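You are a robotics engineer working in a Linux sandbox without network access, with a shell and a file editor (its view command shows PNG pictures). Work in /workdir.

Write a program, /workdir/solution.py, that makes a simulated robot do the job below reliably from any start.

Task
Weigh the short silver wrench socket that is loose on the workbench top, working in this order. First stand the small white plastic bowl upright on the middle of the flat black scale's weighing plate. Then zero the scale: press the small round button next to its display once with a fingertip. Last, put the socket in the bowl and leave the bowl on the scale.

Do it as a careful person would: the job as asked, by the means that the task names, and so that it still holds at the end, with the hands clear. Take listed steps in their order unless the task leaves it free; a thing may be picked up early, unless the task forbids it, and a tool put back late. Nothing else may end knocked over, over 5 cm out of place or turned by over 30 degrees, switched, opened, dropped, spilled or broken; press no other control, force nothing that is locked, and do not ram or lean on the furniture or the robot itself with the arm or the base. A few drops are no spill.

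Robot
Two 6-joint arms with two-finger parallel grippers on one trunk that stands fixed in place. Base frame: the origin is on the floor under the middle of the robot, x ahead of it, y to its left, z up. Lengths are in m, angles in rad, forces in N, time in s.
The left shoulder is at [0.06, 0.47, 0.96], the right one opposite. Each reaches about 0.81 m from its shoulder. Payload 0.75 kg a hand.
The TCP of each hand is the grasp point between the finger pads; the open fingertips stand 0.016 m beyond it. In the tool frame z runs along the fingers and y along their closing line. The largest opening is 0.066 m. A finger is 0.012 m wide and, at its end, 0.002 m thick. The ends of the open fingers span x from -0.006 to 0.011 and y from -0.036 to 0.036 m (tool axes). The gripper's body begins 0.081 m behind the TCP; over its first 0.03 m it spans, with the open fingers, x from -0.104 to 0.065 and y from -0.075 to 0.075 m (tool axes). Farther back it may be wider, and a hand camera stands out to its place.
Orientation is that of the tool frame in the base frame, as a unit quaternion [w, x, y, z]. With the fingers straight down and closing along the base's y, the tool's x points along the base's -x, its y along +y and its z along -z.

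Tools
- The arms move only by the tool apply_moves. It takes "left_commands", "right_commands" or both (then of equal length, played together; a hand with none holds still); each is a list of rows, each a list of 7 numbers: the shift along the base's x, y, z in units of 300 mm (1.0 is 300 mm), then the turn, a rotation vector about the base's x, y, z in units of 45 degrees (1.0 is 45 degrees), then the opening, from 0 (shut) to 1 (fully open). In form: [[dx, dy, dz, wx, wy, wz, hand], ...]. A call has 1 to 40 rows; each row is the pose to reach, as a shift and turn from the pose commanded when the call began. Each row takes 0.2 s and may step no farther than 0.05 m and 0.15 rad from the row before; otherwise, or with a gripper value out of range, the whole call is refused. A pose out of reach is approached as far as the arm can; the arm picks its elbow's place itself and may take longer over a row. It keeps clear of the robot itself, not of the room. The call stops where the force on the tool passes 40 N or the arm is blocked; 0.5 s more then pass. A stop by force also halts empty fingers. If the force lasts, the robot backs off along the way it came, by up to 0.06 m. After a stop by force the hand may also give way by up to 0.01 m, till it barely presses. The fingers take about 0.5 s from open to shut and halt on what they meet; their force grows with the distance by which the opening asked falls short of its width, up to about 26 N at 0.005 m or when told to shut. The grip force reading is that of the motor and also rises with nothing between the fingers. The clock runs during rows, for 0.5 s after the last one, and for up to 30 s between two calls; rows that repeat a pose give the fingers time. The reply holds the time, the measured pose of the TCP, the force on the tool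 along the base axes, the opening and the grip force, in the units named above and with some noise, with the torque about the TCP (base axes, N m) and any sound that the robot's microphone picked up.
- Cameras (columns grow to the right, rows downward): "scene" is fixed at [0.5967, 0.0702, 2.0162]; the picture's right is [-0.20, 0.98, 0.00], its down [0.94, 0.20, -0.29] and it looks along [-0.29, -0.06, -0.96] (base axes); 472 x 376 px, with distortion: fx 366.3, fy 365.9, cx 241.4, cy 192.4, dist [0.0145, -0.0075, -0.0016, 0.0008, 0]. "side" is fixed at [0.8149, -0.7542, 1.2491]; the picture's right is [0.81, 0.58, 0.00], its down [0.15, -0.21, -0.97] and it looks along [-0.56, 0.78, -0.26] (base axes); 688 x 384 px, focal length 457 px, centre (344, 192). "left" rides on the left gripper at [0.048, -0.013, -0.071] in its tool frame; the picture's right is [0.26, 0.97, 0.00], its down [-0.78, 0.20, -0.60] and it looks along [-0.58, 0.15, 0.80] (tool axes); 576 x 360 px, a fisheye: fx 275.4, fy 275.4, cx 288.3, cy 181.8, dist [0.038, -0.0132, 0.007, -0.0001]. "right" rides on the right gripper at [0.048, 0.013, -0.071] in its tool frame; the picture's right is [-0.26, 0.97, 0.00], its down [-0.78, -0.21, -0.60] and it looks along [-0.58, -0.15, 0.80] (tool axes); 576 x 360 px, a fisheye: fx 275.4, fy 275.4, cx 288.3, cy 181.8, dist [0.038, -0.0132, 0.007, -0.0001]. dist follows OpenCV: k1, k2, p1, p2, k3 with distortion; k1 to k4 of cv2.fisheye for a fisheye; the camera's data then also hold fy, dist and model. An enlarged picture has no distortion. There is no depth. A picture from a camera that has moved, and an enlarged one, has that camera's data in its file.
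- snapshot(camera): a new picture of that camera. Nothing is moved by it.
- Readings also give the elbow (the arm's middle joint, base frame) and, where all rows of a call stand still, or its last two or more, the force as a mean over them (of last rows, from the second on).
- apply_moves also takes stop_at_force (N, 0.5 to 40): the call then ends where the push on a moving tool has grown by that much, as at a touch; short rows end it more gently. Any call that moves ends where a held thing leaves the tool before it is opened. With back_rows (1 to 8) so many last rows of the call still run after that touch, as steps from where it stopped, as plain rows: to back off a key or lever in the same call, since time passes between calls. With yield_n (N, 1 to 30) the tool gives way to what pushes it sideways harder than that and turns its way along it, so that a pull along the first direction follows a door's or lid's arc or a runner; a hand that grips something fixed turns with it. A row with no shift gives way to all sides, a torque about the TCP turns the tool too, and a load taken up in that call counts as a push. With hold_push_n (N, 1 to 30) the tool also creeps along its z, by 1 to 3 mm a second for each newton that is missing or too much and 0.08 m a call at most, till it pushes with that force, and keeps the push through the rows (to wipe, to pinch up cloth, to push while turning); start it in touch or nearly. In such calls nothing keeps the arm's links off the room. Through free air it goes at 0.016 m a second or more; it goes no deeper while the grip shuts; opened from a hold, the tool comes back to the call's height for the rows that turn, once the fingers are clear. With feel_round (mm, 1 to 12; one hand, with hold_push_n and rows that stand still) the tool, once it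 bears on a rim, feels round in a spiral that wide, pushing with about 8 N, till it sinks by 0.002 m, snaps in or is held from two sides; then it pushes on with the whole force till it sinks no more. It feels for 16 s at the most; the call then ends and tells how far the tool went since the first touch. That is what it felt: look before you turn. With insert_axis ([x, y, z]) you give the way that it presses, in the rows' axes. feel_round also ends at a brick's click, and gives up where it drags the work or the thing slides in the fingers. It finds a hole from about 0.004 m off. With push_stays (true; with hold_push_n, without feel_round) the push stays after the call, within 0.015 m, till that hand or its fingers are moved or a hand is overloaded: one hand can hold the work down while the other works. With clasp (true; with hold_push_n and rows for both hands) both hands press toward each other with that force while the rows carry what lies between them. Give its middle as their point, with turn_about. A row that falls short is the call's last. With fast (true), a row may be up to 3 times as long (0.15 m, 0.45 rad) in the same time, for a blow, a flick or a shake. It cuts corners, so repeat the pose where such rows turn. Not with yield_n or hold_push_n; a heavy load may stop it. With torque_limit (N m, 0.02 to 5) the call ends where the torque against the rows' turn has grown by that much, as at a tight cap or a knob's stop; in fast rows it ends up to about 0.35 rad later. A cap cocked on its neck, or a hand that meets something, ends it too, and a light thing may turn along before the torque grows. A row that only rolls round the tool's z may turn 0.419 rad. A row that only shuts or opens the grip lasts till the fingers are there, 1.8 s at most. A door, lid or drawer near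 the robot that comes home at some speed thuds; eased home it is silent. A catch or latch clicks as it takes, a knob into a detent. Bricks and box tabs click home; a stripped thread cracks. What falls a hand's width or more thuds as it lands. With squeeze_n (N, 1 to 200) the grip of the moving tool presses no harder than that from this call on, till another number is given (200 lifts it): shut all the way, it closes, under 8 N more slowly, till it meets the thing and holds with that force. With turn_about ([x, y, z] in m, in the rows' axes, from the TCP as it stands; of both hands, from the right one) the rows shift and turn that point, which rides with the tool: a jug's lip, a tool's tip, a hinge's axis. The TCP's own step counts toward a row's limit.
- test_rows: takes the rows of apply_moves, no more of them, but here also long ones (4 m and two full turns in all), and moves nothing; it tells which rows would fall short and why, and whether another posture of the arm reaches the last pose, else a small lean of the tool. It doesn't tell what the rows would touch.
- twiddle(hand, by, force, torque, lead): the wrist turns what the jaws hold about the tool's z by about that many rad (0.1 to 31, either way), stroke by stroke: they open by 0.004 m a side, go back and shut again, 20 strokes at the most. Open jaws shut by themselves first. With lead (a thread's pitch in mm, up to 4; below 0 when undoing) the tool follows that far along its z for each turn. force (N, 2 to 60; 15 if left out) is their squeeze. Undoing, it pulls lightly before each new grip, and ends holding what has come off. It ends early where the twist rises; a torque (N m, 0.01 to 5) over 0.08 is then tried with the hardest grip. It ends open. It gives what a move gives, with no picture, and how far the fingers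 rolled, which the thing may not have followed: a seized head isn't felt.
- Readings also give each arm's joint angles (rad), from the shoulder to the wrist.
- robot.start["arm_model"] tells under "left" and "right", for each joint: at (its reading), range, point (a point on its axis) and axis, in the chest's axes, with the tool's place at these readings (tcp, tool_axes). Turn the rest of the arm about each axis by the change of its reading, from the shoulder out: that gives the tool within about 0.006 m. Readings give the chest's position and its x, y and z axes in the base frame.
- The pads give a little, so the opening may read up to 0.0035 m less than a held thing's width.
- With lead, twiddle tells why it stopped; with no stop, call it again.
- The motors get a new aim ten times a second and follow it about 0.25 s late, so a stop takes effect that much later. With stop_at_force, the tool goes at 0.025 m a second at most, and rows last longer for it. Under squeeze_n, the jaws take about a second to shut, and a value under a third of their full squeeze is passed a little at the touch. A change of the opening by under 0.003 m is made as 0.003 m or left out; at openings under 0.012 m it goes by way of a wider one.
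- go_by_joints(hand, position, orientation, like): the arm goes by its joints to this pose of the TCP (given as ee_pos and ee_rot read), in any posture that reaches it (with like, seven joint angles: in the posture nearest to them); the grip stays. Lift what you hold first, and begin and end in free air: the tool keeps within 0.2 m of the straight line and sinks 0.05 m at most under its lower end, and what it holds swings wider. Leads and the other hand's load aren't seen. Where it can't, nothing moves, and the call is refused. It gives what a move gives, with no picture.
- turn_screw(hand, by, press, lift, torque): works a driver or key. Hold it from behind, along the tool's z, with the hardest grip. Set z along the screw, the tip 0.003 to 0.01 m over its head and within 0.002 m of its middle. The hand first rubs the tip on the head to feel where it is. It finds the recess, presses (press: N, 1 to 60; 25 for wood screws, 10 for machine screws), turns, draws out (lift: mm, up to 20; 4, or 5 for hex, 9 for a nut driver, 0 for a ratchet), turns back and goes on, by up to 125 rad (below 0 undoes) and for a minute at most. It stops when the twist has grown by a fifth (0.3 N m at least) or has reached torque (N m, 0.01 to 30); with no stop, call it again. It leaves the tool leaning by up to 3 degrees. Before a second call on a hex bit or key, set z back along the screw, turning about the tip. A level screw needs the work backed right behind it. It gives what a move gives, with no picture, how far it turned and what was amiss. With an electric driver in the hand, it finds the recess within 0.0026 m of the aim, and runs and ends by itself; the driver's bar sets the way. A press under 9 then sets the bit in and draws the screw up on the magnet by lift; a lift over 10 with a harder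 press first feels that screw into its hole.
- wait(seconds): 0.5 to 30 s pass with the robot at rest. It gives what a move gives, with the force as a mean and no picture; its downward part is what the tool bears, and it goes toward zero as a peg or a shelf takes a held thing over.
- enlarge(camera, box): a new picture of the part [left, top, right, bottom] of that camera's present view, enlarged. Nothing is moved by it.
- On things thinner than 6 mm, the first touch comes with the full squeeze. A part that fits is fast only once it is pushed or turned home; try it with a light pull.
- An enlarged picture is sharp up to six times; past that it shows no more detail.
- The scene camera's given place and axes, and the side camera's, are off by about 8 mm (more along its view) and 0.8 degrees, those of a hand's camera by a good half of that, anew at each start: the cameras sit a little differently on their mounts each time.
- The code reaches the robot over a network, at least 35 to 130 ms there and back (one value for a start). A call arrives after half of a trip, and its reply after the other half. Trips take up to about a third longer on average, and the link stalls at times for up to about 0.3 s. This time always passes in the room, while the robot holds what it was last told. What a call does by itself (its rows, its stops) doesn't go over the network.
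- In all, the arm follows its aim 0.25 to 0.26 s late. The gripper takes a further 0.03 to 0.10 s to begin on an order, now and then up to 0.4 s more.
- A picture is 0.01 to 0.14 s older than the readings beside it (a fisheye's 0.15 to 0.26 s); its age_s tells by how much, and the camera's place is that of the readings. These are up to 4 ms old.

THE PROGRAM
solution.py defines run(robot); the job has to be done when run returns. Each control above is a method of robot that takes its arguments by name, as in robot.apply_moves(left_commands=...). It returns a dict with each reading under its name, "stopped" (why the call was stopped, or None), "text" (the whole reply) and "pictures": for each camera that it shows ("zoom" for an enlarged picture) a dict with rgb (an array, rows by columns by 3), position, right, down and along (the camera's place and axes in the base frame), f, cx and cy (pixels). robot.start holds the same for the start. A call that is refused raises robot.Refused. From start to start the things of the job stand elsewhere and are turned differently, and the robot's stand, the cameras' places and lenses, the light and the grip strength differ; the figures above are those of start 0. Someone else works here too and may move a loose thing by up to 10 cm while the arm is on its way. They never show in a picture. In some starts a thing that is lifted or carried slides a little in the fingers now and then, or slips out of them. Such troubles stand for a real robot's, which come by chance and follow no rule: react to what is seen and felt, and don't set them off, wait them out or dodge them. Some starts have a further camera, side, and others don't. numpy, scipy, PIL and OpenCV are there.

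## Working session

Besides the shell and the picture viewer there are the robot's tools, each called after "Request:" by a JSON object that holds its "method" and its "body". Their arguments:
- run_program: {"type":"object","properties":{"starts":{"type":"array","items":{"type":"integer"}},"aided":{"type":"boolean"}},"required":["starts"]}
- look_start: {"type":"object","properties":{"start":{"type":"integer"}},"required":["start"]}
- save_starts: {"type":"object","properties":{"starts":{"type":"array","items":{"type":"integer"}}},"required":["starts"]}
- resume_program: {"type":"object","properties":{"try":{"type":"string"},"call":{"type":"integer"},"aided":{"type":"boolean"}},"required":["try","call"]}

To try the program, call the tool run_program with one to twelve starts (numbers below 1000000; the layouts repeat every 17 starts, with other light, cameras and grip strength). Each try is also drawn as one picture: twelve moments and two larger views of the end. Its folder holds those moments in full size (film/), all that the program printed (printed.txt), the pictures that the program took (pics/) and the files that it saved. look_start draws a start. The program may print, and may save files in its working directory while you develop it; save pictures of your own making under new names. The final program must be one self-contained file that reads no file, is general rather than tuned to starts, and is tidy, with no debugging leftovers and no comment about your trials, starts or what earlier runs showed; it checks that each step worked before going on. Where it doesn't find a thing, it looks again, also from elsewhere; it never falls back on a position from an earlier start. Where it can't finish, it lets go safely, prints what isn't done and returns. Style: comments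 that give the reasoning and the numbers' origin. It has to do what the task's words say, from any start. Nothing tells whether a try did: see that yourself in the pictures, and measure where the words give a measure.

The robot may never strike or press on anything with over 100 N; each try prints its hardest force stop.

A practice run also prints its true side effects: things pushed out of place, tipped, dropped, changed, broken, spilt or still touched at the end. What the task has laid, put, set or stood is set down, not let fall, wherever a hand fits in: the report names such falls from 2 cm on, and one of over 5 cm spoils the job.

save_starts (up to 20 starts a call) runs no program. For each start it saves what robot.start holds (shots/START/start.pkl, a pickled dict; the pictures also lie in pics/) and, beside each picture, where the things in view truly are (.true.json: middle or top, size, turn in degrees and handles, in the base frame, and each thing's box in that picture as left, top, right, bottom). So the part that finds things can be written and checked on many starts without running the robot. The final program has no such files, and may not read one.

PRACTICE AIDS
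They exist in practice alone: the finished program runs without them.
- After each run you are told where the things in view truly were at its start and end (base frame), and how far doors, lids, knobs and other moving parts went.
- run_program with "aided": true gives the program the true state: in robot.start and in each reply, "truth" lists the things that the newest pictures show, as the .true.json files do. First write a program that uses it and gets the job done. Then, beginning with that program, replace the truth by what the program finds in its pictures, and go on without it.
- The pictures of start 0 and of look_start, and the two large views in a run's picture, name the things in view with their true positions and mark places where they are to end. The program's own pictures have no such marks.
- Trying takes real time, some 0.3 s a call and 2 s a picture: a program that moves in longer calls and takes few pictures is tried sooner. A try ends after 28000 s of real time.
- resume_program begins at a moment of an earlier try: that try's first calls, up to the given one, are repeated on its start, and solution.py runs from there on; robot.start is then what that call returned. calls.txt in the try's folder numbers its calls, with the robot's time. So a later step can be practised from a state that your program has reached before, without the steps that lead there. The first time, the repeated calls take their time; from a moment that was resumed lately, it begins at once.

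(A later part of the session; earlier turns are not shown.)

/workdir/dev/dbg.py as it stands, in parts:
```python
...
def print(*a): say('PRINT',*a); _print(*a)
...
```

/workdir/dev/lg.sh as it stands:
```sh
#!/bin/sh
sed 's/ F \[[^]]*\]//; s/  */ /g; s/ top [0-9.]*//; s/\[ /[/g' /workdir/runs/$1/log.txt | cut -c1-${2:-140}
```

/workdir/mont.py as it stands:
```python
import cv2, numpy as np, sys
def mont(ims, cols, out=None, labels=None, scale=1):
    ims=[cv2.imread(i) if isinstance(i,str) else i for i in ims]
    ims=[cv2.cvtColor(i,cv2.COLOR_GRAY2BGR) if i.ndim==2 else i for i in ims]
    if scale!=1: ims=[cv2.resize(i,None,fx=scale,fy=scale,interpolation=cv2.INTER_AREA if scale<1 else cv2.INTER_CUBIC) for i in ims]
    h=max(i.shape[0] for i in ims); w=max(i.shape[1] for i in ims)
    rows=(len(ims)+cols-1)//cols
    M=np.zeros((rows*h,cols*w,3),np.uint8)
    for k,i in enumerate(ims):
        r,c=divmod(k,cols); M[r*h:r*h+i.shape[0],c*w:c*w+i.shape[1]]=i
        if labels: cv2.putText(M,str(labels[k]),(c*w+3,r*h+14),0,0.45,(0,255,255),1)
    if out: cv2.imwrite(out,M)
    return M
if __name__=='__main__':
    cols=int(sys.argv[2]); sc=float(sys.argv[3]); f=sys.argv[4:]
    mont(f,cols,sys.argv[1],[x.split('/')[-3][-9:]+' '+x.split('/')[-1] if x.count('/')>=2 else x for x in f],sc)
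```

```bash
cd /workdir/dev; cat p3_vision.py p4_things.py
```

```text
# ----------------------------------------------------------------------------- seeing


class View:
    """A picture with its camera, and the parts of it that something is known to hide."""

    def __init__(self, picture, camera=None):
        self.rgb = picture["rgb"].astype(np.float32)
        self.camera = camera or self.given(picture)
        self.focal = np.array([picture["f"], picture.get("fy", picture["f"])], float)
        self.middle = np.array([picture["cx"], picture["cy"]], float) - PIXEL_ORIGIN
        self.model, self.dist = picture.get("model"), picture.get("dist")
        self.covers = []

    @staticmethod
    def given(picture):
        u, _, vt = np.linalg.svd(np.column_stack([picture[k] for k in ("right", "down", "along")]))
        return Pose(picture["position"], u @ vt)

    def project(self, points):
        v = self.camera.local(points)
        k = self.dist
        if self.model == "fisheye":
            r = np.hypot(v[..., 0], v[..., 1]) + 1e-12
            t = np.minimum(np.arctan2(r, v[..., 2]), 1.5)
            t2 = t * t
            xy = v[..., :2] * (t * (1 + t2 * (k[0] + t2 * (k[1] + t2 * (k[2] + t2 * k[3])))) / r)[..., None]
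        else:
            xy = v[..., :2] / np.maximum(v[..., 2:], 1e-4)
            if k is not None:
                x, y = np.clip(xy[..., 0], -1.3, 1.3), np.clip(xy[..., 1], -1.3, 1.3)
                r2 = x * x + y * y
                g = 1 + r2 * (k[0] + r2 * (k[1] + r2 * k[4]))
                xy = np.stack([x * g + 2 * k[2] * x * y + k[3] * (r2 + 2 * x * x),
                               y * g + k[2] * (r2 + 2 * y * y) + 2 * k[3] * x * y], -1)
        return xy * self.focal + self.middle

    def pixels_per_metre(self, point):
        return self.focal[0] / np.linalg.norm(point - self.camera.p)

    def at_height(self, points, z):
        """Points slid along their lines of sight to that height."""
        eye = self.camera.p
        return eye + (points - eye) * (z - eye[2]) / (points[..., 2:] - eye[2])

    def directions(self, points):
        """Stereographic, so that a finger right beside the lens has a finite outline."""
        v = unit(self.camera.local(points))
        return 2 * v[..., :2] / np.maximum(1 + v[..., 2:], 0.3)

    def cover(self, points, margin=0.01):
        """Marks the outline of these points, and `margin` rad round it, as hidden."""
        sides = ConvexHull(self.directions(points)).equations
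        self.covers.append(sides - [0, 0, margin])

    def sees(self, points):
        uv = self.project(points)
        height, width = self.rgb.shape[:2]
        seen = np.all((uv > 2) & (uv < [width - 3, height - 3]), axis=-1)
        if self.model == "fisheye":   # its corners are black
            seen &= np.linalg.norm(uv - self.middle, axis=-1) < 0.53 * width
        if self.covers:
            s = self.directions(points)
            for sides in self.covers:
                near = seen.copy()
                for side in sides:
                    near &= s @ side[:2] + side[2] < 0
                seen &= ~near
        return seen

    def sample(self, uv, blur=0.0):
        rgb = cv2.GaussianBlur(self.rgb, (0, 0), blur) if blur > 0.4 else self.rgb
        uv = uv.astype(np.float32)
        return cv2.remap(rgb, uv[..., 0], uv[..., 1], cv2.INTER_LINEAR,
                         borderMode=cv2.BORDER_REPLICATE)

    def plane(self, frame, half, cell):
        """The picture laid on the xy plane of a frame (rows along x): colours, seen, points."""
        a, b = (cell * np.arange(-round(h / cell), round(h / cell) + 1) for h in half)
        points = frame.at(np.stack(np.broadcast_arrays(a[:, None], b[None, :], 0.0), -1))
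        blur = 0.45 * cell * self.pixels_per_metre(frame.p)
        return self.sample(self.project(points), blur), self.sees(points), points


PIXEL_ORIGIN = 0.5


class Edges:
    """Points of a thing's outlines in its own frame. The tangents run anticlockwise as seen;
    `colour` weighs the change of red, green and blue going outward (all zero: any change)."""

    def __init__(self, *parts):
        self.points = np.vstack([p[0] for p in parts])
        self.tangents = unit(np.vstack([p[1] for p in parts]))
        self.colour = np.vstack([np.broadcast_to(p[2], p[0].shape) for p in parts]).astype(float)
        self.part = np.concatenate([np.full(len(p[0]), k) for k, p in enumerate(parts)])
        self.any = ~self.colour.any(axis=1)


def circle(radius, z, count):
    a = 2 * np.pi * (np.arange(count) + 0.5) / count
    c, s = np.cos(a), np.sin(a)
    return np.column_stack([radius * c, radius * s, z + 0 * a]), np.column_stack([-s, c, 0 * a])


def strokes(corners, spacing, closed=True):
    """Points along straight sides, keeping off the corners."""
    corners = np.asarray(corners, float)
    points, tangents = [], []
    for a, b in list(zip(corners, np.roll(corners, -1, axis=0)))[:None if closed else -1]:
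        count = max(1, round(np.linalg.norm(b - a) / spacing))
        points.append(a + np.outer((np.arange(count) + 1) / (count + 1), b - a))
        tangents.append(np.tile(b - a, (count, 1)))
    return np.vstack(points), np.vstack(tangents)


def spins(first, last, step):
    """Turns about the vertical, given in degrees, as rotation vectors."""
    return np.outer(np.radians(np.arange(first, last + step / 2, step)), UP)


UNTURNED = np.zeros((1, 3))


def summits(score, apart, count):
    """The rows and columns of the highest local maxima."""
    peaks = np.argwhere(score == ndimage.maximum_filter(score, apart))
    return peaks[np.argsort(-score[tuple(peaks.T)])[:count]]


def search(view, model, pose, half, cell, normal=None, turns=UNTURNED, sizes=(1.0,), count=5):
    """Slides a model's outlines over a plane through `pose` and returns the best poses.
    The plane faces the camera unless `normal` is given; `sizes` try other distances."""
    eye = view.camera.p
    frame = Pose(pose.p, align(UP, eye - pose.p if normal is None else normal))

    def on_plane(points):
        p, e = frame.local(points), frame.local(eye)
        return (e + (p - e) * (e[2] / (e[2] - p[:, 2]))[:, None])[:, :2]

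    tries = []
    for turn in turns:
        turned = Pose(pose.p, pose.R @ rot(turn))
        edges = model(turned.local(eye))
        at = on_plane(turned.at(edges.points))
        along = unit(on_plane(turned.at(edges.points + 1e-4 * edges.tangents)) - at)
        tries += [(turned, size, edges, np.rint(at * size / cell).astype(int),
                   along[:, ::-1] * [1, -1]) for size in sizes]
    pad = max(np.abs(t[3]).max() for t in tries) + 1
    rgb, seen, points = view.plane(frame, [h + pad * cell for h in half], cell)
    log = cv2.GaussianBlur(np.log(rgb + 15), (0, 0), 0.8)
    slope = np.stack(np.gradient(log, axis=(0, 1)), 2)
    rows, columns = seen.shape[0] - 2 * pad, seen.shape[1] - 2 * pad
    maps = {}

    def agreement(colour, sector):
        """How well each cell looks like such an edge; hidden cells count as undecided."""
        key = (tuple(colour), sector)
        if key not in maps:
            n = np.array([np.cos(sector * np.pi / 12), np.sin(sector * np.pi / 12)], np.float32)
            if colour.any():
                g = slope @ colour.astype(np.float32)
                across, size = np.maximum(g @ n, 0), np.linalg.norm(g, axis=2)
            else:
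                across = np.linalg.norm(np.einsum("ijkc,k->ijc", slope, n), axis=2) / 1.5
                size = np.linalg.norm(slope, axis=(2, 3)) / 1.5
            maps[key] = np.where(seen, (across / (size + 1e-6)) ** 4 * size / (size + 0.04), 0.25)
        return maps[key]

    found = []
    for turned, size, edges, at, outward in tries:
        score = np.zeros((rows, columns), np.float32)
        sectors = np.rint(np.arctan2(outward[:, 1], outward[:, 0]) * 12 / np.pi).astype(int) % 24
        for (i, j), colour, sector in zip(at + pad, edges.colour, sectors):
            score += agreement(colour, sector)[i:i + rows, j:j + columns]
        for i, j in summits(score, 5, count):
            p = points[i + pad, j + pad]
            found.append((score[i, j] / len(at), p, Pose(eye + (p - eye) / size, turned.R)))
    best = []
    for score, p, candidate in sorted(found, key=lambda f: -f[0]):
        if all(np.linalg.norm(p - other) > 2.5 * cell for other, _ in best):
            best.append((p, candidate))
    return [candidate for _, candidate in best[:count]]


class Fit:
    """A model's pose drawn onto the edges of a picture.
    seen: the share of its outlines in view; match: the share of those that lie on an edge."""

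    def __init__(self, view, model, pose, reach, tolerance, spread=(0.02, 0.05), expected=None):
        """reach, tolerance: how far off an edge may be at first and at last (m).
        spread: how far place and axes are thought to lie from `expected` (m, rad)."""
        self.pose, self.seen, self.match = pose, 0.0, 0.0
        expected = expected or pose
        prior = 1 / np.concatenate([np.broadcast_to(s, 3) for s in spread])
        for span in np.r_[np.geomspace(reach, 2.5 * tolerance, 5), 2.5 * tolerance]:
            edges = model(self.pose.local(view.camera.p))
            density = view.pixels_per_metre(self.pose.p)
            found = self.measure(view, edges, max(span * density, 2.5))
            if found is None:
                return
            keep, target, outward, strength = found
            points = edges.points[keep]
            slack = max(span / 2.5 * density, 0.8)
            for _ in range(3):
                world = self.pose.at(points)
                uv = view.project(world)
                miss = np.sum((target - uv) * outward, axis=1)
                by_place = np.column_stack([np.sum((view.project(world + 1e-5 * e) - uv) * outward, 1)
                                            for e in np.eye(3)]) / 1e-5
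                jacobian = np.hstack([by_place, np.cross(world - self.pose.p, by_place)])
                weight = np.sqrt(strength) / (1 + (miss / slack) ** 2) / slack
                off = np.r_[expected.p - self.pose.p, rot_vector(expected.R @ self.pose.R.T)]
                system = np.vstack([jacobian * weight[:, None], np.diag(prior)])
                step = np.linalg.lstsq(system, np.r_[miss * weight, off * prior], rcond=None)[0]
                self.pose = Pose(self.pose.p + step[:3], rot(step[3:]) @ self.pose.R)
        miss = np.sum((target - view.project(self.pose.at(points))) * outward, axis=1)
        hits = (np.abs(miss) < slack) & (strength > 0.35)
        self.seen, self.match = float(keep.mean()), float(hits.mean())
        self.hits = np.bincount(edges.part[keep], hits, edges.part.max() + 1) / np.maximum(
            np.bincount(edges.part, minlength=edges.part.max() + 1), 1)
        self.error = np.sqrt(np.diag(np.linalg.inv(system.T @ system)))
        self.marks = (target, hits, miss, points, edges.part[keep])

    def measure(self, view, edges, span):
        """For each point in view, the likeliest edge within `span` pixels across the outline."""
        world = self.pose.at(edges.points)
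        keep = view.sees(world)
        if keep.sum() < 10:
            return None
        uv = view.project(world[keep])
        along = unit(view.project(self.pose.at(edges.points + 1e-4 * edges.tangents)[keep]) - uv)
        outward = along[:, ::-1] * [-1, 1]
        steps = np.arange(-np.ceil(span) - 3, np.ceil(span) + 3.1, 0.5)
        lines = uv[:, None] + steps[None, :, None] * outward[:, None]
        profile = sum(view.sample(lines + k * along[:, None]) for k in (-1.2, 0, 1.2)) / 3
        slope = 2 * ndimage.gaussian_filter1d(profile, 1.6, axis=1, order=1)
        slope /= profile.mean(axis=1, keepdims=True) + 15
        answer = np.where(edges.any[keep, None], np.linalg.norm(slope, axis=2) / 1.5,
                          np.einsum("nsc,nc->ns", slope, edges.colour[keep]))
        inner = answer[:, 1:-1]
        peaks = (inner >= answer[:, :-2]) & (inner > answer[:, 2:]) & (np.abs(steps[1:-1]) <= span)
        liking = np.sqrt(np.maximum(inner, 0)) * np.exp(-0.5 * (steps[1:-1] / span) ** 2) * peaks
        k, n = liking.argmax(axis=1) + 1, np.arange(len(uv))
        before, at, after = answer[n, k - 1], answer[n, k], answer[n, k + 1]
        between = np.clip(0.5 * (after - before) / np.maximum(2 * at - before - after, 1e-9), -1, 1)
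        at = np.where(liking.max(axis=1) > 0, at, 0)
        return (keep, uv + (steps[k] + 0.5 * between)[:, None] * outward, outward,
                at ** 2 / (at ** 2 + 0.03 ** 2))

    @property
    def score(self):
        return self.match * np.sqrt(self.seen)


# ----------------------------------------------------------------------------- the things
# Sizes in metres, measured in enlarged pictures.

# The scale's frame: middle of its top, x from the display toward the weighing plate.
SCALE_HALF, SCALE_CORNER, SCALE_HEIGHT = np.array([0.11, 0.085]), 0.016, 0.018
DISPLAY, DISPLAY_HALF = np.array([-0.086, 0.0, 0.0005]), np.array([0.012, 0.030])
BUTTON = np.array([-0.086, -0.0545, 0.003])
PLATE = np.array([0.018, 0.0, 0.0])     # the middle of what the display's strip leaves free
# The bowl's and the socket's frames: middle of the top, z up.
RIM, FOOT, BOWL_HEIGHT, BOWL_FLOOR = 0.065, 0.043, 0.076, 0.004
WALL_LEAN = np.arctan2(RIM - FOOT, BOWL_HEIGHT)
SOCKET_RADIUS, SOCKET_HEIGHT, HEXAGON = 0.013, 0.028, 0.0099

ANY = (0, 0, 0)
DARKER = (-0.33, -0.34, -0.33)
LESS_BLUE = (0, 0, -1)      # wood, the red caddy and the black plate all have little blue
WARMER = (1, 0, -0.7)        # wood beside the plate, but not the gleam on the plate's bevel


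def scale_outline():
    x, y = SCALE_HALF
    c, d = SCALE_CORNER, 0.293 * SCALE_CORNER
    sides = [strokes([a, b], 0.011, closed=False) for a, b in (
        ([x, c - y, 0], [x, y - c, 0]), ([x - c, y, 0], [c - x, y, 0]),
        ([-x, y - c, 0], [-x, c - y, 0]), ([c - x, -y, 0], [x - c, -y, 0]))]
    signs = np.array([[1, 1, 0], [-1, 1, 0], [-1, -1, 0], [1, -1, 0]])
    sides.append((signs * [x - d, y - d, 0], np.cross(UP, signs)))
    outline = np.vstack([s[0] for s in sides]) - 0.002 * UP, np.vstack([s[1] for s in sides])
    display = strokes(DISPLAY + signs * [*DISPLAY_HALF, 0], 0.005)
    return Edges((*outline, WARMER), (*display, DARKER))


SCALE_EDGES = scale_outline()


def scale_model(eye):
    return SCALE_EDGES


def bowl_model(eye):
    """The rim and, where the camera sees the wall from outside, the wall's outline."""
    rim, along = circle(RIM, 0, 72)
    limit = (RIM + eye[2] * np.tan(WALL_LEAN)) / max(flat(eye), 1e-6)
    outside = unit(rim) @ unit([eye[0], eye[1], 0]) > limit
    parts = [(rim[~outside], along[~outside], LESS_BLUE)]
    if outside.sum() > 3:
        parts.append((rim[outside], along[outside], ANY))
        for sign in (-1, 1):
            side = rot_z(bearing(eye) + sign * np.arccos(np.clip(limit, -1, 1)))[:, 0]
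            ends = [RIM * side, FOOT * side - BOWL_HEIGHT * UP]
            parts.append((*strokes(ends[::-sign], 0.009, closed=False), LESS_BLUE))
    return Edges(*parts)


def socket_model(eye):
    """The top face as a bright ring; its hexagon is near enough to a circle."""
    return Edges((*circle(SOCKET_RADIUS, 0, 24), DARKER),
                 (*circle(0.91 * HEXAGON, 0, 18), np.negative(DARKER)))


def lying_model(eye):
    """The socket on its side, its axis along x. Chrome mirrors the bench, so only the band
    that mirrors the room shows: about 50 degrees to each side of the mid-way to the eye."""
    middle = 0.5 * np.arctan2(eye[1], eye[2] + SOCKET_RADIUS)

    def skin(x, a):
        return np.column_stack(np.broadcast_arrays(
            x, SOCKET_RADIUS * np.sin(middle + a), SOCKET_RADIUS * (np.cos(middle + a) - 1)))

    a, x = np.radians(np.linspace(-45, 45, 12)), 0.4 * SOCKET_HEIGHT * np.linspace(-1, 1, 7)
    ends = [(skin(end, a), skin(end, a + 0.01) - skin(end, a), ANY)
            for end in (-SOCKET_HEIGHT / 2, SOCKET_HEIGHT / 2)]
    sides = [(skin(x, side), np.tile([1, 0, 0], (len(x), 1)), ANY) for side in np.radians([-52, 52])]
    return Edges(*ends, *sides)


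BOWL_POINTS = np.vstack([circle(RIM, 0, 24)[0], circle(FOOT, -BOWL_HEIGHT, 24)[0]])
SOCKET_POINTS = np.vstack([circle(SOCKET_RADIUS, z, 12)[0] for z in (0, -SOCKET_HEIGHT)])
LYING_POINTS = (SOCKET_POINTS + SOCKET_HEIGHT / 2 * UP) @ rot_y(np.pi / 2).T - SOCKET_RADIUS * UP
SCALE_POINTS = np.vstack([SCALE_EDGES.points, SCALE_EDGES.points * [1, 1, 0] - SCALE_HEIGHT * UP])


class Thing(Pose):
    """A thing's pose, with the way it stands and how well that fitted the picture."""

    def __init__(self, p, R, kind, score=0.0):
        super().__init__(p, R)
        self.kind, self.score = kind, score


class Kind:
    """A thing to look for, standing in one way: its model, points of its body, how closely its
    outline is known (m), and what shares of that must be in view and must lie on edges."""

    def __init__(self, name, model, points, tolerance, seen, match, turns=UNTURNED):
        self.name, self.model, self.points, self.turns = name, model, points, turns
        self.tolerance, self.seen, self.match = tolerance, seen, match
        self.radius, self.height = np.hypot(*points[:, :2].T).max(), -points[:, 2].min()

    def locate(self, view, guess, half, tilt=0.02, depth=0.02, seen=None):
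        """The best fit within `half` of a guess, whose tilt (rad) and height (m) may be off
        by about so much; None where nothing fits."""
        share = depth / np.linalg.norm(guess.p - view.camera.p)
        sizes = 1 + share * np.linspace(-1, 1, 2 * int(share / 0.04 + 0.5) + 1) if share > 0.02 else [1]
        cell = max(1.5 * self.tolerance, 0.8 / view.pixels_per_metre(guess.p), half / 90)
        fits = [Fit(view, self.model, pose, 5 * self.tolerance, self.tolerance, (max(depth, 0.01), tilt))
                for pose in search(view, self.model, guess, (half, half), cell, UP, self.turns, sizes)]
        return surest(Thing(fit.pose.p, fit.pose.R, self, fit.score) for fit in fits
                      if fit.match >= self.match and fit.seen >= (seen or self.seen))


def surest(things):
    return max(filter(None, things), default=None, key=lambda thing: thing.score - thing.kind.match)


def locate(kinds, *where, **doubts):
    """Tries the ways that a thing may stand, the likeliest first."""
    return next(filter(None, (kind.locate(*where, **doubts) for kind in kinds)), None)


SCALE = Kind("scale", scale_model, SCALE_POINTS, 0.0012, 0.35, 0.75, spins(-3, 3, 3))
BOWL = Kind("bowl", bowl_model, BOWL_POINTS, 0.0015, 0.3, 0.75)
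# With its foot caught on the scale's edge, a bowl leans by 12 to 23 degrees.
PROPPED = Kind("bowl", bowl_model, BOWL_POINTS, 0.0015, 0.3, 0.75, circle(0.3, 0, 8)[0])
# The ring mirrors the wooden ceiling, so on wood only a good half of its edges show.
SOCKET = Kind("socket", socket_model, SOCKET_POINTS, 0.0006, 0.6, 0.5)
LYING = Kind("socket", lying_model, LYING_POINTS, 0.0007, 0.6, 0.65, spins(-90, 80, 10))
SCALES, BOWLS, SOCKETS = (SCALE,), (BOWL, PROPPED), (SOCKET, LYING)


def shows_zero(view, scale):
    """Whether the display reads "0 g"; None where it cannot be read."""
    rgb, seen, _ = view.plane(Pose(scale.at(DISPLAY), scale.R), DISPLAY_HALF - 0.0015, 0.0004)
    grey = rgb.mean(axis=2)
    ink = grey < 0.5 * (np.percentile(grey, 75) + np.percentile(grey, 2))
    columns, count = ndimage.label(ink.sum(axis=0) >= 4)
    if not seen.all() or not 0.05 < ink.mean() < 0.45 or count < 2:
        return None
    digits = ink[:, np.argmax(columns == 2):]      # the "g" comes first, seen from the right
    rows, columns = (np.flatnonzero(digits.sum(axis=k) >= 3) for k in (1, 0))
    if len(rows) == 0 or len(columns) == 0:
        return None
    digits = digits[rows[0]:rows[-1] + 1, columns[0]:columns[-1] + 1]
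    height, width = digits.shape
    # A lone nought is narrower than high, with a hollow through most of its height.
    hollow = not digits[height // 4:height - height // 4, width // 2].any()
    return bool(0.5 * height < width < 0.9 * height and hollow)


# The hand in its tool frame. A finger's sections from its end back: z, least and most x,
# and how far its inner and outer face stand out from the opening.
FINGER = np.array([[0.016, -0.0012, 0.0083, 0.0, 0.003], [-0.02, -0.0139, 0.0161, 0.0033, 0.0173],
                   [-0.033, -0.023, 0.021, 0.005, 0.025], [-0.043, -0.027, 0.030, 0.006, 0.028],
                   [-0.052, -0.029, 0.030, 0.007, 0.030], [-0.058, -0.021, 0.021, 0.007, 0.030],
                   [-0.074, -0.021, 0.021, 0.007, 0.030]])
TIP = np.array([0.0035, 0.0, 0.016])    # the middle of the shut fingers' end


def finger_corners(sections, width, sign):
    return np.array([[[x, sign * (width / 2 + y), z] for x in (least, most) for y in (inner, outer)]
                     for z, least, most, inner, outer in sections])


def finger_model(width):
    """The ends of the open fingers as the hand's camera sees them."""
    parts = []
    for sign in (-1, 1):
        corners = finger_corners(FINGER[:2], width, sign)
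        for line in (corners[:, 3], corners[:, 0], corners[0, [0, 2]]):
            parts.append((*strokes(line, 0.0016, closed=False), ANY))
    edges = Edges(*parts)
    return lambda eye: edges


def hand_points(side, width):
    """Points 4 mm apart on those edges of a hand that can meet something first."""
    camera = 0.015 if side == "right" else -0.015
    wires = [finger_corners(FINGER, width, sign)[:, k] for sign in (-1, 1) for k in (1, 3)]
    wires += [[[x, -0.078, z], [x, 0.078, z]] for x in (-0.019, 0, 0.019) for z in (-0.074, -0.102)]
    wires += [[[x, -0.03, -0.098], [x, 0.03, -0.098]] for x in (-0.036, 0.036)]
    wires += [[[0.02, y, -0.084], [0.046, y, -0.081], [0.057, y, -0.071], [0.068, y, -0.083]]
              for y in (camera - 0.008, camera + 0.008)]        # the hand's camera
    wires += [[[-0.037, y, -0.118], [-0.06, y, -0.12], [-0.105, y, -0.099], [-0.115, y, -0.122]]
              for y in (-0.028, 0, 0.028)]                      # the box on the back of the hand
    return np.vstack([np.vstack([wire, strokes(wire, 0.004, closed=False)[0]]) for wire in wires])
```

```bash
cd /workdir/dev; cat an_lag.py lib.py; ls /workdir/runs; ./lg.sh 012_start13 130 | head -120
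```

```text
exec(open('/workdir/dev/lib.py').read())
np.set_printoptions(precision=4)
runs=sorted(glob.glob('/workdir/runs/01[1-9]*/lag.pkl'))
rows=[]
for r in runs:
    L=pickle.load(open(r,'rb')); prev={}
    for side,touch,load,anch,cmd,read,way,path in L:
        if side in prev and anch and not touch: rows.append((r[14:-8],side,cmd,read,way,read-prev[side],load))
        prev[side]=read
W,H=450,330
img=np.full((2*H,3*W,3),255,np.uint8)
def feats(q):
    fore=0.3*np.cos(q[1]-q[2]); up=0.3059*np.cos(q[1]); tool=0.2*np.cos(q[1]-q[2]-q[4])
    return up,fore,tool
for j,(col,name) in enumerate(((1,'shoulder'),(2,'elbow'),(4,'pitch'))):
    for rr,xs in enumerate(('reach','bend')):
        for run,side,cmd,read,way,d,load in rows:
            if d[col]*way[col]<0.004: continue
            up,fore,tool=feats(read)
            x=((up+fore+0.5*tool)/0.7 if col==1 else (fore+0.5*tool)/0.4 if col==2 else (tool+0.05)/0.25) if rr==0 else read[2]/1.8
            y=(read-cmd)[col]
            cv2.circle(img,(int(j*W+x*W),int(rr*H+H/2-y/0.08*H/2)),2,(0,0,255) if way[col]>0 else (255,0,0),-1)
        cv2.line(img,(j*W,rr*H+H//2),(j*W+W,rr*H+H//2),(0,0,0)); cv2.rectangle(img,(j*W,rr*H),(j*W+W,rr*H+H),(0,0,0)); cv2.putText(img,name+' vs '+xs+' (+-0.08)',(j*W+5,rr*H+15),0,0.5,(0,0,0))
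cv2.imwrite('/workdir/m.png',img); print(len(rows))
span=lambda q:0.60586*np.cos(q[2]/2)
for run,side,cmd,read,way,d,load in rows:
    if read[2]<0.5: print(run,side[0],'bend %.2f'%read[2],'way',way[1:3],'moved',d[1:3],'lag',(read-cmd)[[1,2,4]],'elev %.4f span %.1f'%((read-cmd)[1]-(read-cmd)[2]/2,1e3*(span(read)-span(cmd))))
import pickle,sys,json,glob
sys.path.insert(0,'/workdir')
from mont import mont
for f in ('p1_geom','p2_arm','p3_vision','p4_things','p5_room','p6_job'): exec(open(f'/workdir/dev/{f}.py').read())
np.set_printoptions(linewidth=200,suppress=True,precision=1)
def start(s): return pickle.load(open(f'/workdir/shots/{s}/start.pkl','rb'))
def truth(s):
    T={}
    for f in glob.glob(f'/workdir/shots/{s}/pics/*.true.json'):
        for t in json.load(open(f))['things']: T[t['name']]=t
    return T
def readpose(d,side):
    w,x,y,z=d[side+'_ee_rot']; return Pose(d[side+'_ee_pos'],Rotation.from_quat([x,y,z,w]).as_matrix())
def draw(view,fits,k=1,crop=None):
    im=cv2.resize(view.rgb[:,:,::-1].astype(np.uint8),None,fx=k,fy=k,interpolation=cv2.INTER_CUBIC)
    for f in fits:
        if not hasattr(f,'marks'): continue
        uv=view.project(f.pose.at(f.marks[3]))
        for p,h in zip(uv,f.marks[1]): cv2.circle(im,tuple(np.rint(((p+0.5)*k-0.5)*8).astype(int).tolist()),10,(0,255,0) if h else (0,0,255),-1,cv2.LINE_AA,3)
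    return im
def calibrate(d,side):
    P=d['pictures'][side]; cam=readpose(d,side).inverse()@View.given(P); v=View(P,cam); m=finger_model(d[side+'_width'])
    c=search(v,m,Pose([0,0,0]),(0.012,0.012),0.0007,sizes=(0.88,0.92,0.96,1,1.04,1.08,1.12),count=4)
    f=max((Fit(v,m,p,0.002,0.0004,(0.005,0.008),Pose([0,0,0])) for p in c),key=lambda f:f.score)
    return f.pose.inverse()@cam
def cover_fingers(v,tool,w):
    for sign in (-1,1):
        c=finger_corners(FINGER,w,sign)
        for k in range(len(c)-1): v.cover(tool.at(c[k:k+2].reshape(-1,3)),0.02)
002_start0
003_start0
004_start0
004_start2
005_start0
006_start1
006_start6
007_start0
007_start5
008_start0
009_start1
009_start2
009_start3
009_start4
009_start5
009_start7
010_start5
011_start0
011_start1
012_start13
012_start16
012_start3
012_start4
012_start5
 0.0 calib left True 0.97
 2.5 move#1 l to [260. 470.1 1160. ] lean 0 bend 1.48 err [-3. 0.5 7.3] w 0.0661
 3.4 calib right True 0.98
 7.1 move#3 r to [260. -469.9 1160. ] lean 0 bend 1.48 err [-2.5 -1.8 9.9] w 0.0661
 8.0 locate#6 scale scene OK seen 1.00 match 0.96 -guess [-3.1 -5.1 -13.2] tilt 1.4 -true [-3.1 4.9 -13.2] 0
 8.0 find scale [516.9 -5.1 904.8]
 8.0 caddy 153.14410480272355
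 8.0 locate#8 scale scene OK seen 1.00 match 0.96 -guess [0. -0. -0.1] tilt 1.6 -true [-3. 4.8 -13.3] 0
 8.0 find scale [517. -5.1 904.8]
 8.0 locate#10 bowl scene OK seen 1.00 match 1.00 -guess [2.7 2.7 15.1] tilt 0.0 -true [-3. 8. 1.8] 0
 8.0 find bowl [542.2 172.7 962.8]
 8.0 off centre False [7.2 177.6]
 8.0 plan carry the bowl to the plate [0.5566, 'left', 0.0] 0.0s
 15.4 move#11 l to [466.6 212.3 1037.7] lean 16 bend 1.18 err [1.8 -0.4 -5.5] w 0.0661
 16.6 locate#13 bowl hand OK seen 0.89 match 0.96 -guess [3.6 -4.1 15.4] tilt 0.5 -true [-0.2 1.7 2.1] 0
 16.6 locate#14 bowl scene OK seen 0.72 match 1.00 -guess [0.9 2.2 15. ] tilt 0.1 -true [-2.9 7.9 1.8] 0
 16.6 adjust l [-4.2 4.1 -16.1] [-0. -0.5 0. ]
 16.6 plan carry the bowl to the plate [2.5846, 'left', 0.0] 0.0s
 20.3 move#15 l to [474.8 208.3 994.9] lean 25 bend 1.24 err [-1.9 -0.5 -3.8] w 0.0549
 21.4 locate#17 bowl hand OK seen 0.86 match 0.96 -guess [-0.5 -1.3 0.1] tilt 0.7 -true [-4.3 4.4 -13.1] 0
 21.4 adjust l [-3.6 5.1 -15.7] [0.7 -0.4 -0. ]
 23.8 move#18 l to [491.9 210.6 958.8] lean 25 bend 1.28 err [0.5 -0.6 3.2] w 0.0549
 24.8 settle [0.8 0.5 -1.2]
 26.1 grip 0.0 0.0017
 27.9 move#21 l to [493.6 211.3 982.5] lean 25 bend 1.21 err [2.2 -0.6 2.3] w 0.0017
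 29.1 locate#23 bowl hand OK seen 0.47 match 0.98 -guess [-8.2 -5.5 -1.5] tilt 1.6 -true [-3.8 5.3 -14.2] 1
 32.2 move#24 l to [499.7 54.1 999.1] lean 24 bend 0.35 err [1.3 -0.4 -0.1] w 0.0017
 33.4 locate#26 bowl hand OK seen 0.47 match 0.98 -guess [-1.3 1. 1.6] tilt 1.2 -true [-3.7 6.4 -12.2] 1
 33.4 locate#27 bowl scene OK seen 0.61 match 1.00 -guess [3.4 3.8 14.7] tilt 1.2 -true [-0.3 10.2 2.5] 1
 33.4 locate#27 scale scene NONE seen 0.31 match 0.90 -guess [0.2 3. 10.7] tilt 0.3 -true [-2.9 7.9 -2.5] 0
 33.4 aim shift [-1.2 4.2 -15.7]
 35.5 move#28 l to [504.1 49.1 982.8] lean 25 bend 0.43 err [-3.1 2.8 -6.5] w 0.0017
 37.7 settle [0.8 -0.2 0.6]
 39.3 move#31 l to [506.7 46.1 972.8] lean 25 bend 0.43 err [0.4 -0.6 3.1] w 0.0017
 41.4 grip 0.03 0.0297
 43.6 move#33 l to [481.7 48.3 1030.2] lean 25 bend 0.33 err [2.6 -1.2 -2.5] w 0.0297
 51.0 move#35 l to [258.8 474.3 1144.3] lean 1 bend 1.48 err [-6.5 -0.9 3. ] w 0.0658
 51.0 locate#36 scale scene OK seen 1.00 match 0.90 -guess [-0.3 -0.5 -1.9] tilt 1.5 -true [-3.3 4.4 -15.1] 0
 51.0 find scale [516.9 -5. 904.8]
 51.0 locate#37 bowl scene OK seen 1.00 match 1.00 -guess [2.5 2. 14.6] tilt 0.1 -true [-0.5 10.1 1.4] 0
 51.0 find bowl [536.6 -7.7 980.8]
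 51.0 off centre True [1.7 -2.9]
 51.0 locate#38 scale scene OK seen 1.00 match 0.90 -guess [-0.1 -0.4 -1.5] tilt 1.5 -true [-3.2 4.5 -14.7] 0
 51.0 find scale [516.9 -5. 904.8]
 51.0 locate#39 bowl scene OK seen 1.00 match 1.00 -guess [0.9 4.7 14.6] tilt 0.1 -true [-0.5 10. 1.4] 0
 51.0 find bowl [536.6 -7.7 980.8]
 51.0 off centre True [1.7 -2.9]
 51.0 plan reach the button [0.2563, 'right'] 0.1s
 56.9 move#40 r to [433.5 -62.3 983.9] lean 5 bend 0.59 err [2.4 0.1 -6.9] w 0.0000
 58.0 locate#42 scale hand OK seen 0.63 match 0.95 -guess [3.1 -13.3 11.1] tilt 1.8 -true [-0. -8.3 -2.1] 0
 58.0 adjust r [-3.9 11.2 -13.9] [0. -1.8 1.4]
 59.5 move#43 r to [434.2 -61.6 953.9] lean 5 bend 0.65 err [-2.1 1.2 -4.9] w 0.0000
 60.6 locate#45 scale hand OK seen 0.64 match 0.90 -guess [-0.2 0.3 -0.4] tilt 0.4 -true [-3.3 5.3 -13.7] 0
 60.6 adjust r [-4.1 11. -13.9] [-0.1 -2.2 1.4]
 62.8 move#46 r to [434.2 -61.6 930.9] lean 5 bend 0.72 err [-0.8 -0.9 -0.2] w 0.0000
 62.8 settle [-0.8 -0.9 -0.2]
 64.5 move#47 r to [434.2 -61.6 918.9] lean 5 bend 0.76 err [0.3 0.7 4. ] w 0.0000
 66.5 move#48 r to [434.2 -61.6 953.9] lean 5 bend 0.64 err [0.4 -2.2 -5.5] w 0.0000
 67.6 locate#50 scale hand OK seen 0.64 match 0.92 -guess [-0. -0. 0.3] tilt 0.2 -true [-3.1 5. -12.9] 0
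 67.6 adjust r [-3.9 11. -13.9] [-0.2 -2.1 1.4]
 67.6 zero? True
 69.7 move#51 r to [427.8 -70.8 988.8] lean 4 bend 0.59 err [1.1 -0.4 4.2] w 0.0000
 74.5 move#52 r to [256.1 -458.9 1146.1] lean 2 bend 1.48 err [-6.3 -1.1 9.3] w 0.0661
 74.5 zero? True
 74.5 locate#54 scale scene OK seen 1.00 match 0.83 -guess [-0.3 -0.4 -1. ] tilt 1.4 -true [-3.4 4.6 -14.2] 0
 74.5 find scale [516.7 -5.1 904.8]
 74.5 locate#55 bowl scene OK seen 1.00 match 0.99 -guess [-22.5 6.6 14.8] tilt 0.2 -true [-0.9 9.9 1.5] 0
 74.5 find bowl [512.9 -5.9 980.8]
 74.5 off centre False [-21.8 -1. ]
 74.5 plan carry the bowl to the plate [0.5502, 'right', 0.0] 0.0s
 79.9 move#56 r to [457.4 -70.6 1055.7] lean 16 bend 0.45 err [-1.3 3.1 -14.4] w 0.0661
 81.0 locate#58 bowl hand OK seen 0.53 match 1.00 -guess [-2.7 0.5 -0.8] tilt 1.3 -true [-4.8 5.6 -14. ] 0
 81.0 locate#59 bowl scene OK seen 0.88 match 0.98 -guess [1.3 4.8 14.9] tilt 0.1 -true [-0.8 9.9 1.7] 0
 81.0 adjust r [-2.6 10.5 -14.4] [-0.2 -3.4 1.4]
 81.0 plan carry the bowl to the plate [0.6176, 'right', 0.0] 0.0s
 83.0 move#60 r to [465. -62.5 1017.3] lean 16 bend 0.53 err [1.3 0.4 0.3] w 0.0549
 84.1 locate#62 bowl hand OK seen 0.47 match 1.00 -guess [-0.4 0.3 0.1] tilt 0.9 -true [-2.6 5.4 -13.2] 0
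 84.1 adjust r [-2.7 10.1 -15.3] [-0. -4.3 1.4]
 86.6 move#63 r to [472.6 -54.3 978.8] lean 16 bend 0.56 err [-0.4 0.9 -1.7] w 0.0549
 86.6 settle [-0.4 0.9 -1.7]
 88.5 grip 0.0 0.0017
 90.3 move#65 r to [464.3 -60.5 1000.6] lean 16 bend 0.57 err [-0.4 -1. -8.5] w 0.0017
 91.5 locate#67 bowl hand OK seen 0.39 match 1.00 -guess [2.3 -5.5 0.5] tilt 1.9 -true [-1.5 4. -12.9] 1
 92.9 move#68 r to [484.3 -51.7 996.4] lean 17 bend 0.35 err [-1.7 -0. 8.9] w 0.0017
 94.1 locate#70 bowl hand OK seen 0.39 match 1.00 -guess [-0.1 0. 0.2] tilt 1.0 -true [-3.7 3.8 -12.7] 2
 94.1 locate#71 bowl scene OK seen 0.82 match 0.96 -guess [2.3 6.1 15.7] tilt 1.8 -true [-1.4 9.9 3. ] 2
 94.1 locate#71 scale scene OK seen 0.82 match 0.97 -guess [0.7 1.6 4. ] tilt 0.8 -true [-2.6 6.5 -9.2] 0
 94.1 aim shift [-1.5 10.9 -15.3]
 96.3 move#72 r to [488.3 -48.1 982. ] lean 17 bend 0.40 err [1.2 -1.1 -6. ] w 0.0017
 97.4 settle [1.1 0.6 -1.1]
 99.0 move#74 r to [491.3 -45.3 972. ] lean 17 bend 0.40 err [0.7 -1.4 5.8] w 0.0017
100.7 grip 0.03 0.0297
103.1 move#76 r to [479. -58.9 1034.7] lean 17 bend 0.22 err [1.6 0.1 -2.4] w 0.0297
108.0 move#77 r to [258.5 -459. 1144.7] lean 4 bend 1.48 err [-8.9 1.4 6.1] w 0.0658
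108.0 locate#78 scale scene OK seen 1.00 match 0.91 -guess [0.1 -0.3 -1.1] tilt 1.5 -true [-3.1 4.6 -14.3] 0
108.0 find scale [516.9 -5.1 904.8]
108.0 locate#79 bowl scene OK seen 1.00 match 1.00 -guess [3.4 4.8 14.3] tilt 0.1 -true [-0.9 9.9 1.1] 0
108.0 find bowl [537.2 -4.7 980.8]
108.0 off centre True [2.3 0.2]
108.0 filled False [4049, 227, 0, 0, 0]
108.0 locate#82 socket scene OK seen 1.00 match 0.88 -guess [0.6 4.5 12.7] tilt 0.2 -true [0.6 7.5 -6.5] 0
108.0 find socket [531.8 -199.6 914.8]
108.0 plan reach the socket [0.0178, 'right', 0.009] 0.5s
108.0 relay 0.0178 None
108.0 plan reach the socket [0.0373] 0.0s
115.2 move#85 r to [522.6 -204.9 1000.8] lean 15 bend 0.86 err [4.6 -1.7 -9.6] w 0.0658
116.4 locate#87 socket hand OK seen 1.00 match 0.93 -guess [-0.2 4.9 6.3] tilt 0.6 -true [-0.4 6.2 -12.9] 0
116.4 locate#88 socket scene OK seen 0.83 match 0.74 -guess [0.6 4.4 8.8] tilt 0.2 -true [0.4 5.7 -10.4] 0
116.4 adjust r [-1.3 6.1 -21.7] [-0. -4.3 1.4]
116.4 plan reach the socket [0.0356] 0.0s
118.5 move#89 r to [527.1 -202.3 956.5] lean 15 bend 0.93 err [-1.3 -0.6 -3. ] w 0.0658
119.7 locate#91 socket hand OK seen 1.00 match 1.00 -guess [-0.6 -0.4 -1.4] tilt 1.1 -true [-0.8 1. -20.6] 0
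119.7 adjust r [-0.7 6.4 -20.2] [-0. -4.3 1.4]
122.3 move#92 r to [531.6 -199.7 922.2] lean 15 bend 0.99 err [-0.6 1.2 2.8] w 0.0498
123.3 settle [0.6 -0.6 -0.8]
124.6 grip 0.0 0.0249
126.4 move#95 r to [531.9 -200.4 945.3] lean 15 bend 0.93 err [-0.6 -1.4 -2.7] w 0.0249
127.6 locate#97 socket hand OK seen 0.69 match 1.00 -guess [-0.3 -0.8 -0.8] tilt 0.7 -true [0.1 1.1 -20.1] 1
127.6 plan reach into the bowl [0.0252] 0.1s
131.4 move#98 r to [525.3 -15.7 1035.4] lean 36 bend 0.31 err [-0.7 -0.3 3.4] w 0.0249
```

```bash
cd /workdir/dev; cat > an_lag2.py <<'EOF'
exec(open('/workdir/dev/lib.py').read())
np.set_printoptions(precision=4)
runs=sorted(glob.glob('/workdir/runs/01[1-9]*/lag.pkl'))
rows=[]
for r in runs:
    L=pickle.load(open(r,'rb')); prev={}
    for side,touch,load,anch,cmd,read,way,path in L:
        if side in prev and anch: rows.append((r[14:-8],side,cmd,read,way,read-prev[side],load,touch,path))
        prev[side]=read
def feats(q):
    fore=0.3*np.cos(q[1]-q[2]); up=0.3059*np.cos(q[1]); tool=0.2*np.cos(q[1]-q[2]-q[4])
    return up,fore,tool
import collections
for name,f,wcol in (('waist',lambda l:l[0],0),('shoulder',lambda l:l[1],1),('elev',lambda l:l[1]-l[2]/2,1),('elbow',lambda l:l[2],2),('roll',lambda l:l[3],3),('pitch',lambda l:l[4],4),('r6',lambda l:l[5],5)):
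    for lo,hi in ((0,0.5),(0.5,0.9),(0.9,1.35),(1.35,3)):
        out=[]
        for w in (1,-1):
            v=[f(read-cmd) for run,side,cmd,read,way,d,load,touch,path in rows if not touch and lo<=read[2]<hi and way[wcol]==w and d[wcol]*w>0.004]
            out.append('%+d: n=%3d %.4f±%.4f'%(w,len(v),np.mean(v) if v else 0,np.std(v) if v else 0))
        print(name,lo,hi,*out)
EOF
python an_lag2.py; python an_lag.py | tail -70
```

```text
waist 0 0.5 +1: n= 11 -0.0018±0.0022 -1: n= 13 0.0031±0.0016
waist 0.5 0.9 +1: n= 21 -0.0027±0.0018 -1: n= 18 0.0026±0.0013
waist 0.9 1.35 +1: n= 23 -0.0034±0.0017 -1: n= 11 0.0028±0.0021
waist 1.35 3 +1: n= 34 -0.0023±0.0026 -1: n= 44 0.0042±0.0047
shoulder 0 0.5 +1: n= 12 -0.0526±0.0091 -1: n= 28 -0.0064±0.0112
shoulder 0.5 0.9 +1: n= 25 -0.0484±0.0057 -1: n= 35 -0.0068±0.0047
shoulder 0.9 1.35 +1: n= 24 -0.0470±0.0030 -1: n= 44 -0.0046±0.0035
shoulder 1.35 3 +1: n= 55 -0.0269±0.0112 -1: n= 45 -0.0026±0.0026
elev 0 0.5 +1: n= 12 -0.0569±0.0036 -1: n= 28 -0.0152±0.0042
elev 0.5 0.9 +1: n= 25 -0.0527±0.0051 -1: n= 35 -0.0123±0.0045
elev 0.9 1.35 +1: n= 24 -0.0518±0.0044 -1: n= 44 -0.0063±0.0041
elev 1.35 3 +1: n= 55 -0.0289±0.0139 -1: n= 45 -0.0034±0.0040
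elbow 0 0.5 +1: n= 10 0.0041±0.0118 -1: n= 30 0.0135±0.0220
elbow 0.5 0.9 +1: n= 22 -0.0035±0.0085 -1: n= 47 0.0148±0.0086
elbow 0.9 1.35 +1: n= 39 -0.0019±0.0049 -1: n= 36 0.0146±0.0044
elbow 1.35 3 +1: n= 71 -0.0020±0.0044 -1: n= 31 0.0140±0.0045
roll 0 0.5 +1: n= 21 -0.0018±0.0028 -1: n= 17 0.0017±0.0040
roll 0.5 0.9 +1: n= 22 -0.0025±0.0031 -1: n= 19 0.0016±0.0021
roll 0.9 1.35 +1: n= 18 -0.0009±0.0034 -1: n= 25 0.0012±0.0032
roll 1.35 3 +1: n= 39 -0.0009±0.0034 -1: n= 43 0.0010±0.0037
pitch 0 0.5 +1: n= 26 -0.0050±0.0125 -1: n= 18 0.0021±0.0116
pitch 0.5 0.9 +1: n= 28 -0.0035±0.0066 -1: n= 39 0.0065±0.0052
pitch 0.9 1.35 +1: n= 24 -0.0036±0.0040 -1: n= 50 0.0060±0.0045
pitch 1.35 3 +1: n= 55 -0.0048±0.0037 -1: n= 45 0.0075±0.0039
r6 0 0.5 +1: n= 22 -0.0038±0.0039 -1: n= 17 0.0020±0.0033
r6 0.5 0.9 +1: n= 29 -0.0023±0.0029 -1: n= 21 0.0011±0.0032
r6 0.9 1.35 +1: n= 20 -0.0024±0.0034 -1: n= 21 0.0007±0.0039
r6 1.35 3 +1: n= 34 -0.0020±0.0040 -1: n= 46 0.0027±0.0051
306
012_start13 l bend 0.32 way [-1. -1.] moved [-0.4901 -0.8879] lag [-0.0278 -0.0247  0.0155] elev -0.0155 span 1.2
012_start13 l bend 0.45 way [-1. -1.] moved [-0.0112 -0.0544] lag [ 0.0135  0.0595 -0.0265] elev -0.0162 span -3.7
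012_start13 l bend 0.42 way [-1. -1.] moved [-0.0237 -0.0325] lag [ 0.0049  0.042  -0.0161] elev -0.0161 span -2.5
012_start13 l bend 0.29 way [ 1. -1.] moved [ 0.0233 -0.1363] lag [-0.0559  0.0026 -0.    ] elev -0.0571 span -0.1
012_start13 r bend 0.46 way [-1. -1.] moved [-1.127  -1.0087] lag [ 0.0049  0.0345 -0.0039] elev -0.0124 span -2.3
012_start13 r bend 0.50 way [-1.  1.] moved [-0.0248  0.0364] lag [-0.0112 -0.0143  0.0164] elev -0.0040 span 1.1
012_start13 r bend 0.38 way [-1. -1.] moved [-0.0864 -0.1944] lag [ 0.0104  0.0493 -0.0214] elev -0.0142 span -2.7
012_start13 r bend 0.39 way [-1.  1.] moved [-0.0444  0.0127] lag [-0.0044  0.0219 -0.0028] elev -0.0153 span -1.3
012_start13 r bend 0.40 way [1. 1.] moved [0.0108 0.0064] lag [-0.0443  0.0189 -0.0062] elev -0.0538 span -1.1
012_start13 r bend 0.20 way [-1. -1.] moved [-0.0076 -0.2056] lag [-0.022   0.0186 -0.0086] elev -0.0313 span -0.5
012_start13 r bend 0.31 way [-1. -1.] moved [-0.222  -0.6184] lag [-0.0019  0.0244  0.0029] elev -0.0141 span -1.1
012_start13 r bend 0.34 way [-1. -1.] moved [-0.1124  0.0249] lag [ 0.0072  0.034  -0.0106] elev -0.0098 span -1.7
012_start13 r bend 0.33 way [-1. -1.] moved [-0.0177 -0.0079] lag [-0.0015  0.0261 -0.0074] elev -0.0145 span -1.3
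012_start13 r bend 0.35 way [ 1. -1.] moved [0.0055 0.0161] lag [-0.0406  0.044  -0.0158] elev -0.0626 span -2.2
012_start13 r bend 0.36 way [ 1. -1.] moved [0.1622 0.0088] lag [-0.0437  0.0256 -0.0068] elev -0.0565 span -1.3
012_start16 l bend 0.22 way [-1. -1.] moved [-0.6642 -1.1939] lag [ 0.0017  0.0303 -0.0083] elev -0.0134 span -0.9
012_start16 l bend 0.15 way [-1. -1.] moved [-0.0655 -0.0757] lag [-0.0272 -0.0245  0.0244] elev -0.0149 span 0.6
012_start16 r bend 0.25 way [-1. -1.] moved [-0.3644 -0.8495] lag [-0.0188 -0.0068  0.0199] elev -0.0154 span 0.3
012_start16 r bend 0.27 way [-1. -1.] moved [-0.1015  0.0183] lag [ 0.0026  0.041  -0.0172] elev -0.0179 span -1.6
012_start16 r bend 0.25 way [-1. -1.] moved [-0.0272 -0.0185] lag [-0.0031  0.0225 -0.0111] elev -0.0144 span -0.8
012_start16 r bend 0.23 way [ 1. -1.] moved [-0.0021 -0.0255] lag [-0.047   0.0263 -0.0094] elev -0.0601 span -0.9
012_start16 r bend 0.15 way [ 1. -1.] moved [ 0.1335 -0.0541] lag [-0.0681 -0.0241  0.0185] elev -0.0560 span 0.6
012_start3 l bend 0.20 way [-1. -1.] moved [-0.752  -1.3454] lag [-0.0161  0.0076  0.0043] elev -0.0199 span -0.2
012_start3 l bend 0.22 way [-1.  1.] moved [-0.0155  0.0273] lag [-0.011   0.0136 -0.0061] elev -0.0178 span -0.4
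012_start3 l bend 0.23 way [-1. -1.] moved [0.0013 0.0016] lag [-0.0047  0.0572 -0.0334] elev -0.0333 span -1.7
012_start3 l bend 0.23 way [-1. -1.] moved [0.0078 0.0012] lag [ 0.0031  0.0584 -0.0274] elev -0.0261 span -1.7
012_start3 r bend 0.23 way [-1. -1.] moved [-0.0444 -0.3583] lag [0.0026 0.0272 0.0031] elev -0.0109 span -0.9
012_start3 r bend 0.27 way [-1. -1.] moved [-0.1003  0.0378] lag [-0.0104  0.0104  0.01  ] elev -0.0156 span -0.4
012_start3 r bend 0.28 way [1. 1.] moved [0.0001 0.0081] lag [-0.0592  0.0005  0.0074] elev -0.0595 span -0.0
012_start3 r bend 0.29 way [1. 1.] moved [0.0073 0.0127] lag [-0.0519  0.0046  0.0007] elev -0.0542 span -0.2
012_start3 r bend 0.26 way [ 1. -1.] moved [ 0.1586 -0.0217] lag [-0.0623 -0.0074  0.0102] elev -0.0585 span 0.3
012_start4 l bend 0.41 way [-1. -1.] moved [-0.0952 -0.1279] lag [ 0.0077  0.0422 -0.0216] elev -0.0134 span -2.5
012_start4 l bend 0.15 way [ 1. -1.] moved [-0.028 -0.224] lag [-0.0565 -0.0064  0.0014] elev -0.0533 span 0.2
012_start4 l bend 0.48 way [-1. -1.] moved [-0.0912 -0.0834] lag [-0.0074  0.0139  0.0074] elev -0.0144 span -1.0
012_start4 l bend 0.46 way [ 1. -1.] moved [ 0.0205 -0.0181] lag [-0.0618  0.0068  0.0014] elev -0.0652 span -0.5
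012_start4 l bend 0.33 way [-1. -1.] moved [ 0.2119 -0.1299] lag [ 0.0014  0.0325 -0.0141] elev -0.0148 span -1.5
012_start4 l bend 0.35 way [-1. -1.] moved [-0.1319  0.0186] lag [-0.0156 -0.0048  0.016 ] elev -0.0132 span 0.3
012_start4 l bend 0.38 way [-1.  1.] moved [0.0024 0.0299] lag [-0.0031  0.0071  0.0011] elev -0.0066 span -0.4
012_start4 l bend 0.39 way [-1.  1.] moved [-0.0005  0.0082] lag [-0.0036  0.0079 -0.0088] elev -0.0076 span -0.5
012_start4 l bend 0.39 way [ 1. -1.] moved [0.1767 0.003 ] lag [-0.039   0.0351 -0.0146] elev -0.0565 span -2.0
012_start5 l bend 0.38 way [-1. -1.] moved [-0.4958 -0.9409] lag [ 0.0028  0.0372 -0.0143] elev -0.0158 span -2.0
012_start5 l bend 0.17 way [-1. -1.] moved [-0.1176 -0.2051] lag [-0.0134  0.0033  0.0039] elev -0.0150 span -0.1
012_start5 l bend 0.21 way [1. 1.] moved [0.0081 0.0411] lag [-0.0574 -0.0075  0.0112] elev -0.0537 span 0.2
012_start5 l bend 0.19 way [ 1. -1.] moved [-0.0029 -0.0281] lag [-0.0684 -0.0104  0.0148] elev -0.0632 span 0.3
012_start5 l bend 0.48 way [1. 1.] moved [0.2026 0.2331] lag [-0.0582 -0.012   0.0038] elev -0.0522 span 0.9
012_start5 r bend 0.33 way [-1. -1.] moved [-0.1244 -0.5219] lag [-0.018  -0.0051  0.0145] elev -0.0154 span 0.3
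012_start5 r bend 0.31 way [-1. -1.] moved [-0.1767 -0.0201] lag [-0.0138  0.0043  0.0146] elev -0.0159 span -0.2
012_start5 r bend 0.31 way [-1. -1.] moved [-0.0055 -0.0075] lag [-0.0151  0.0063  0.0011] elev -0.0183 span -0.3
012_start5 r bend 0.30 way [-1. -1.] moved [-0.0032 -0.0098] lag [-0.0197 -0.0016  0.0096] elev -0.0189 span 0.1
012_start5 r bend 0.35 way [ 1. -1.] moved [0.1679 0.0142] lag [-0.0478  0.0166 -0.0035] elev -0.0561 span -0.9
```

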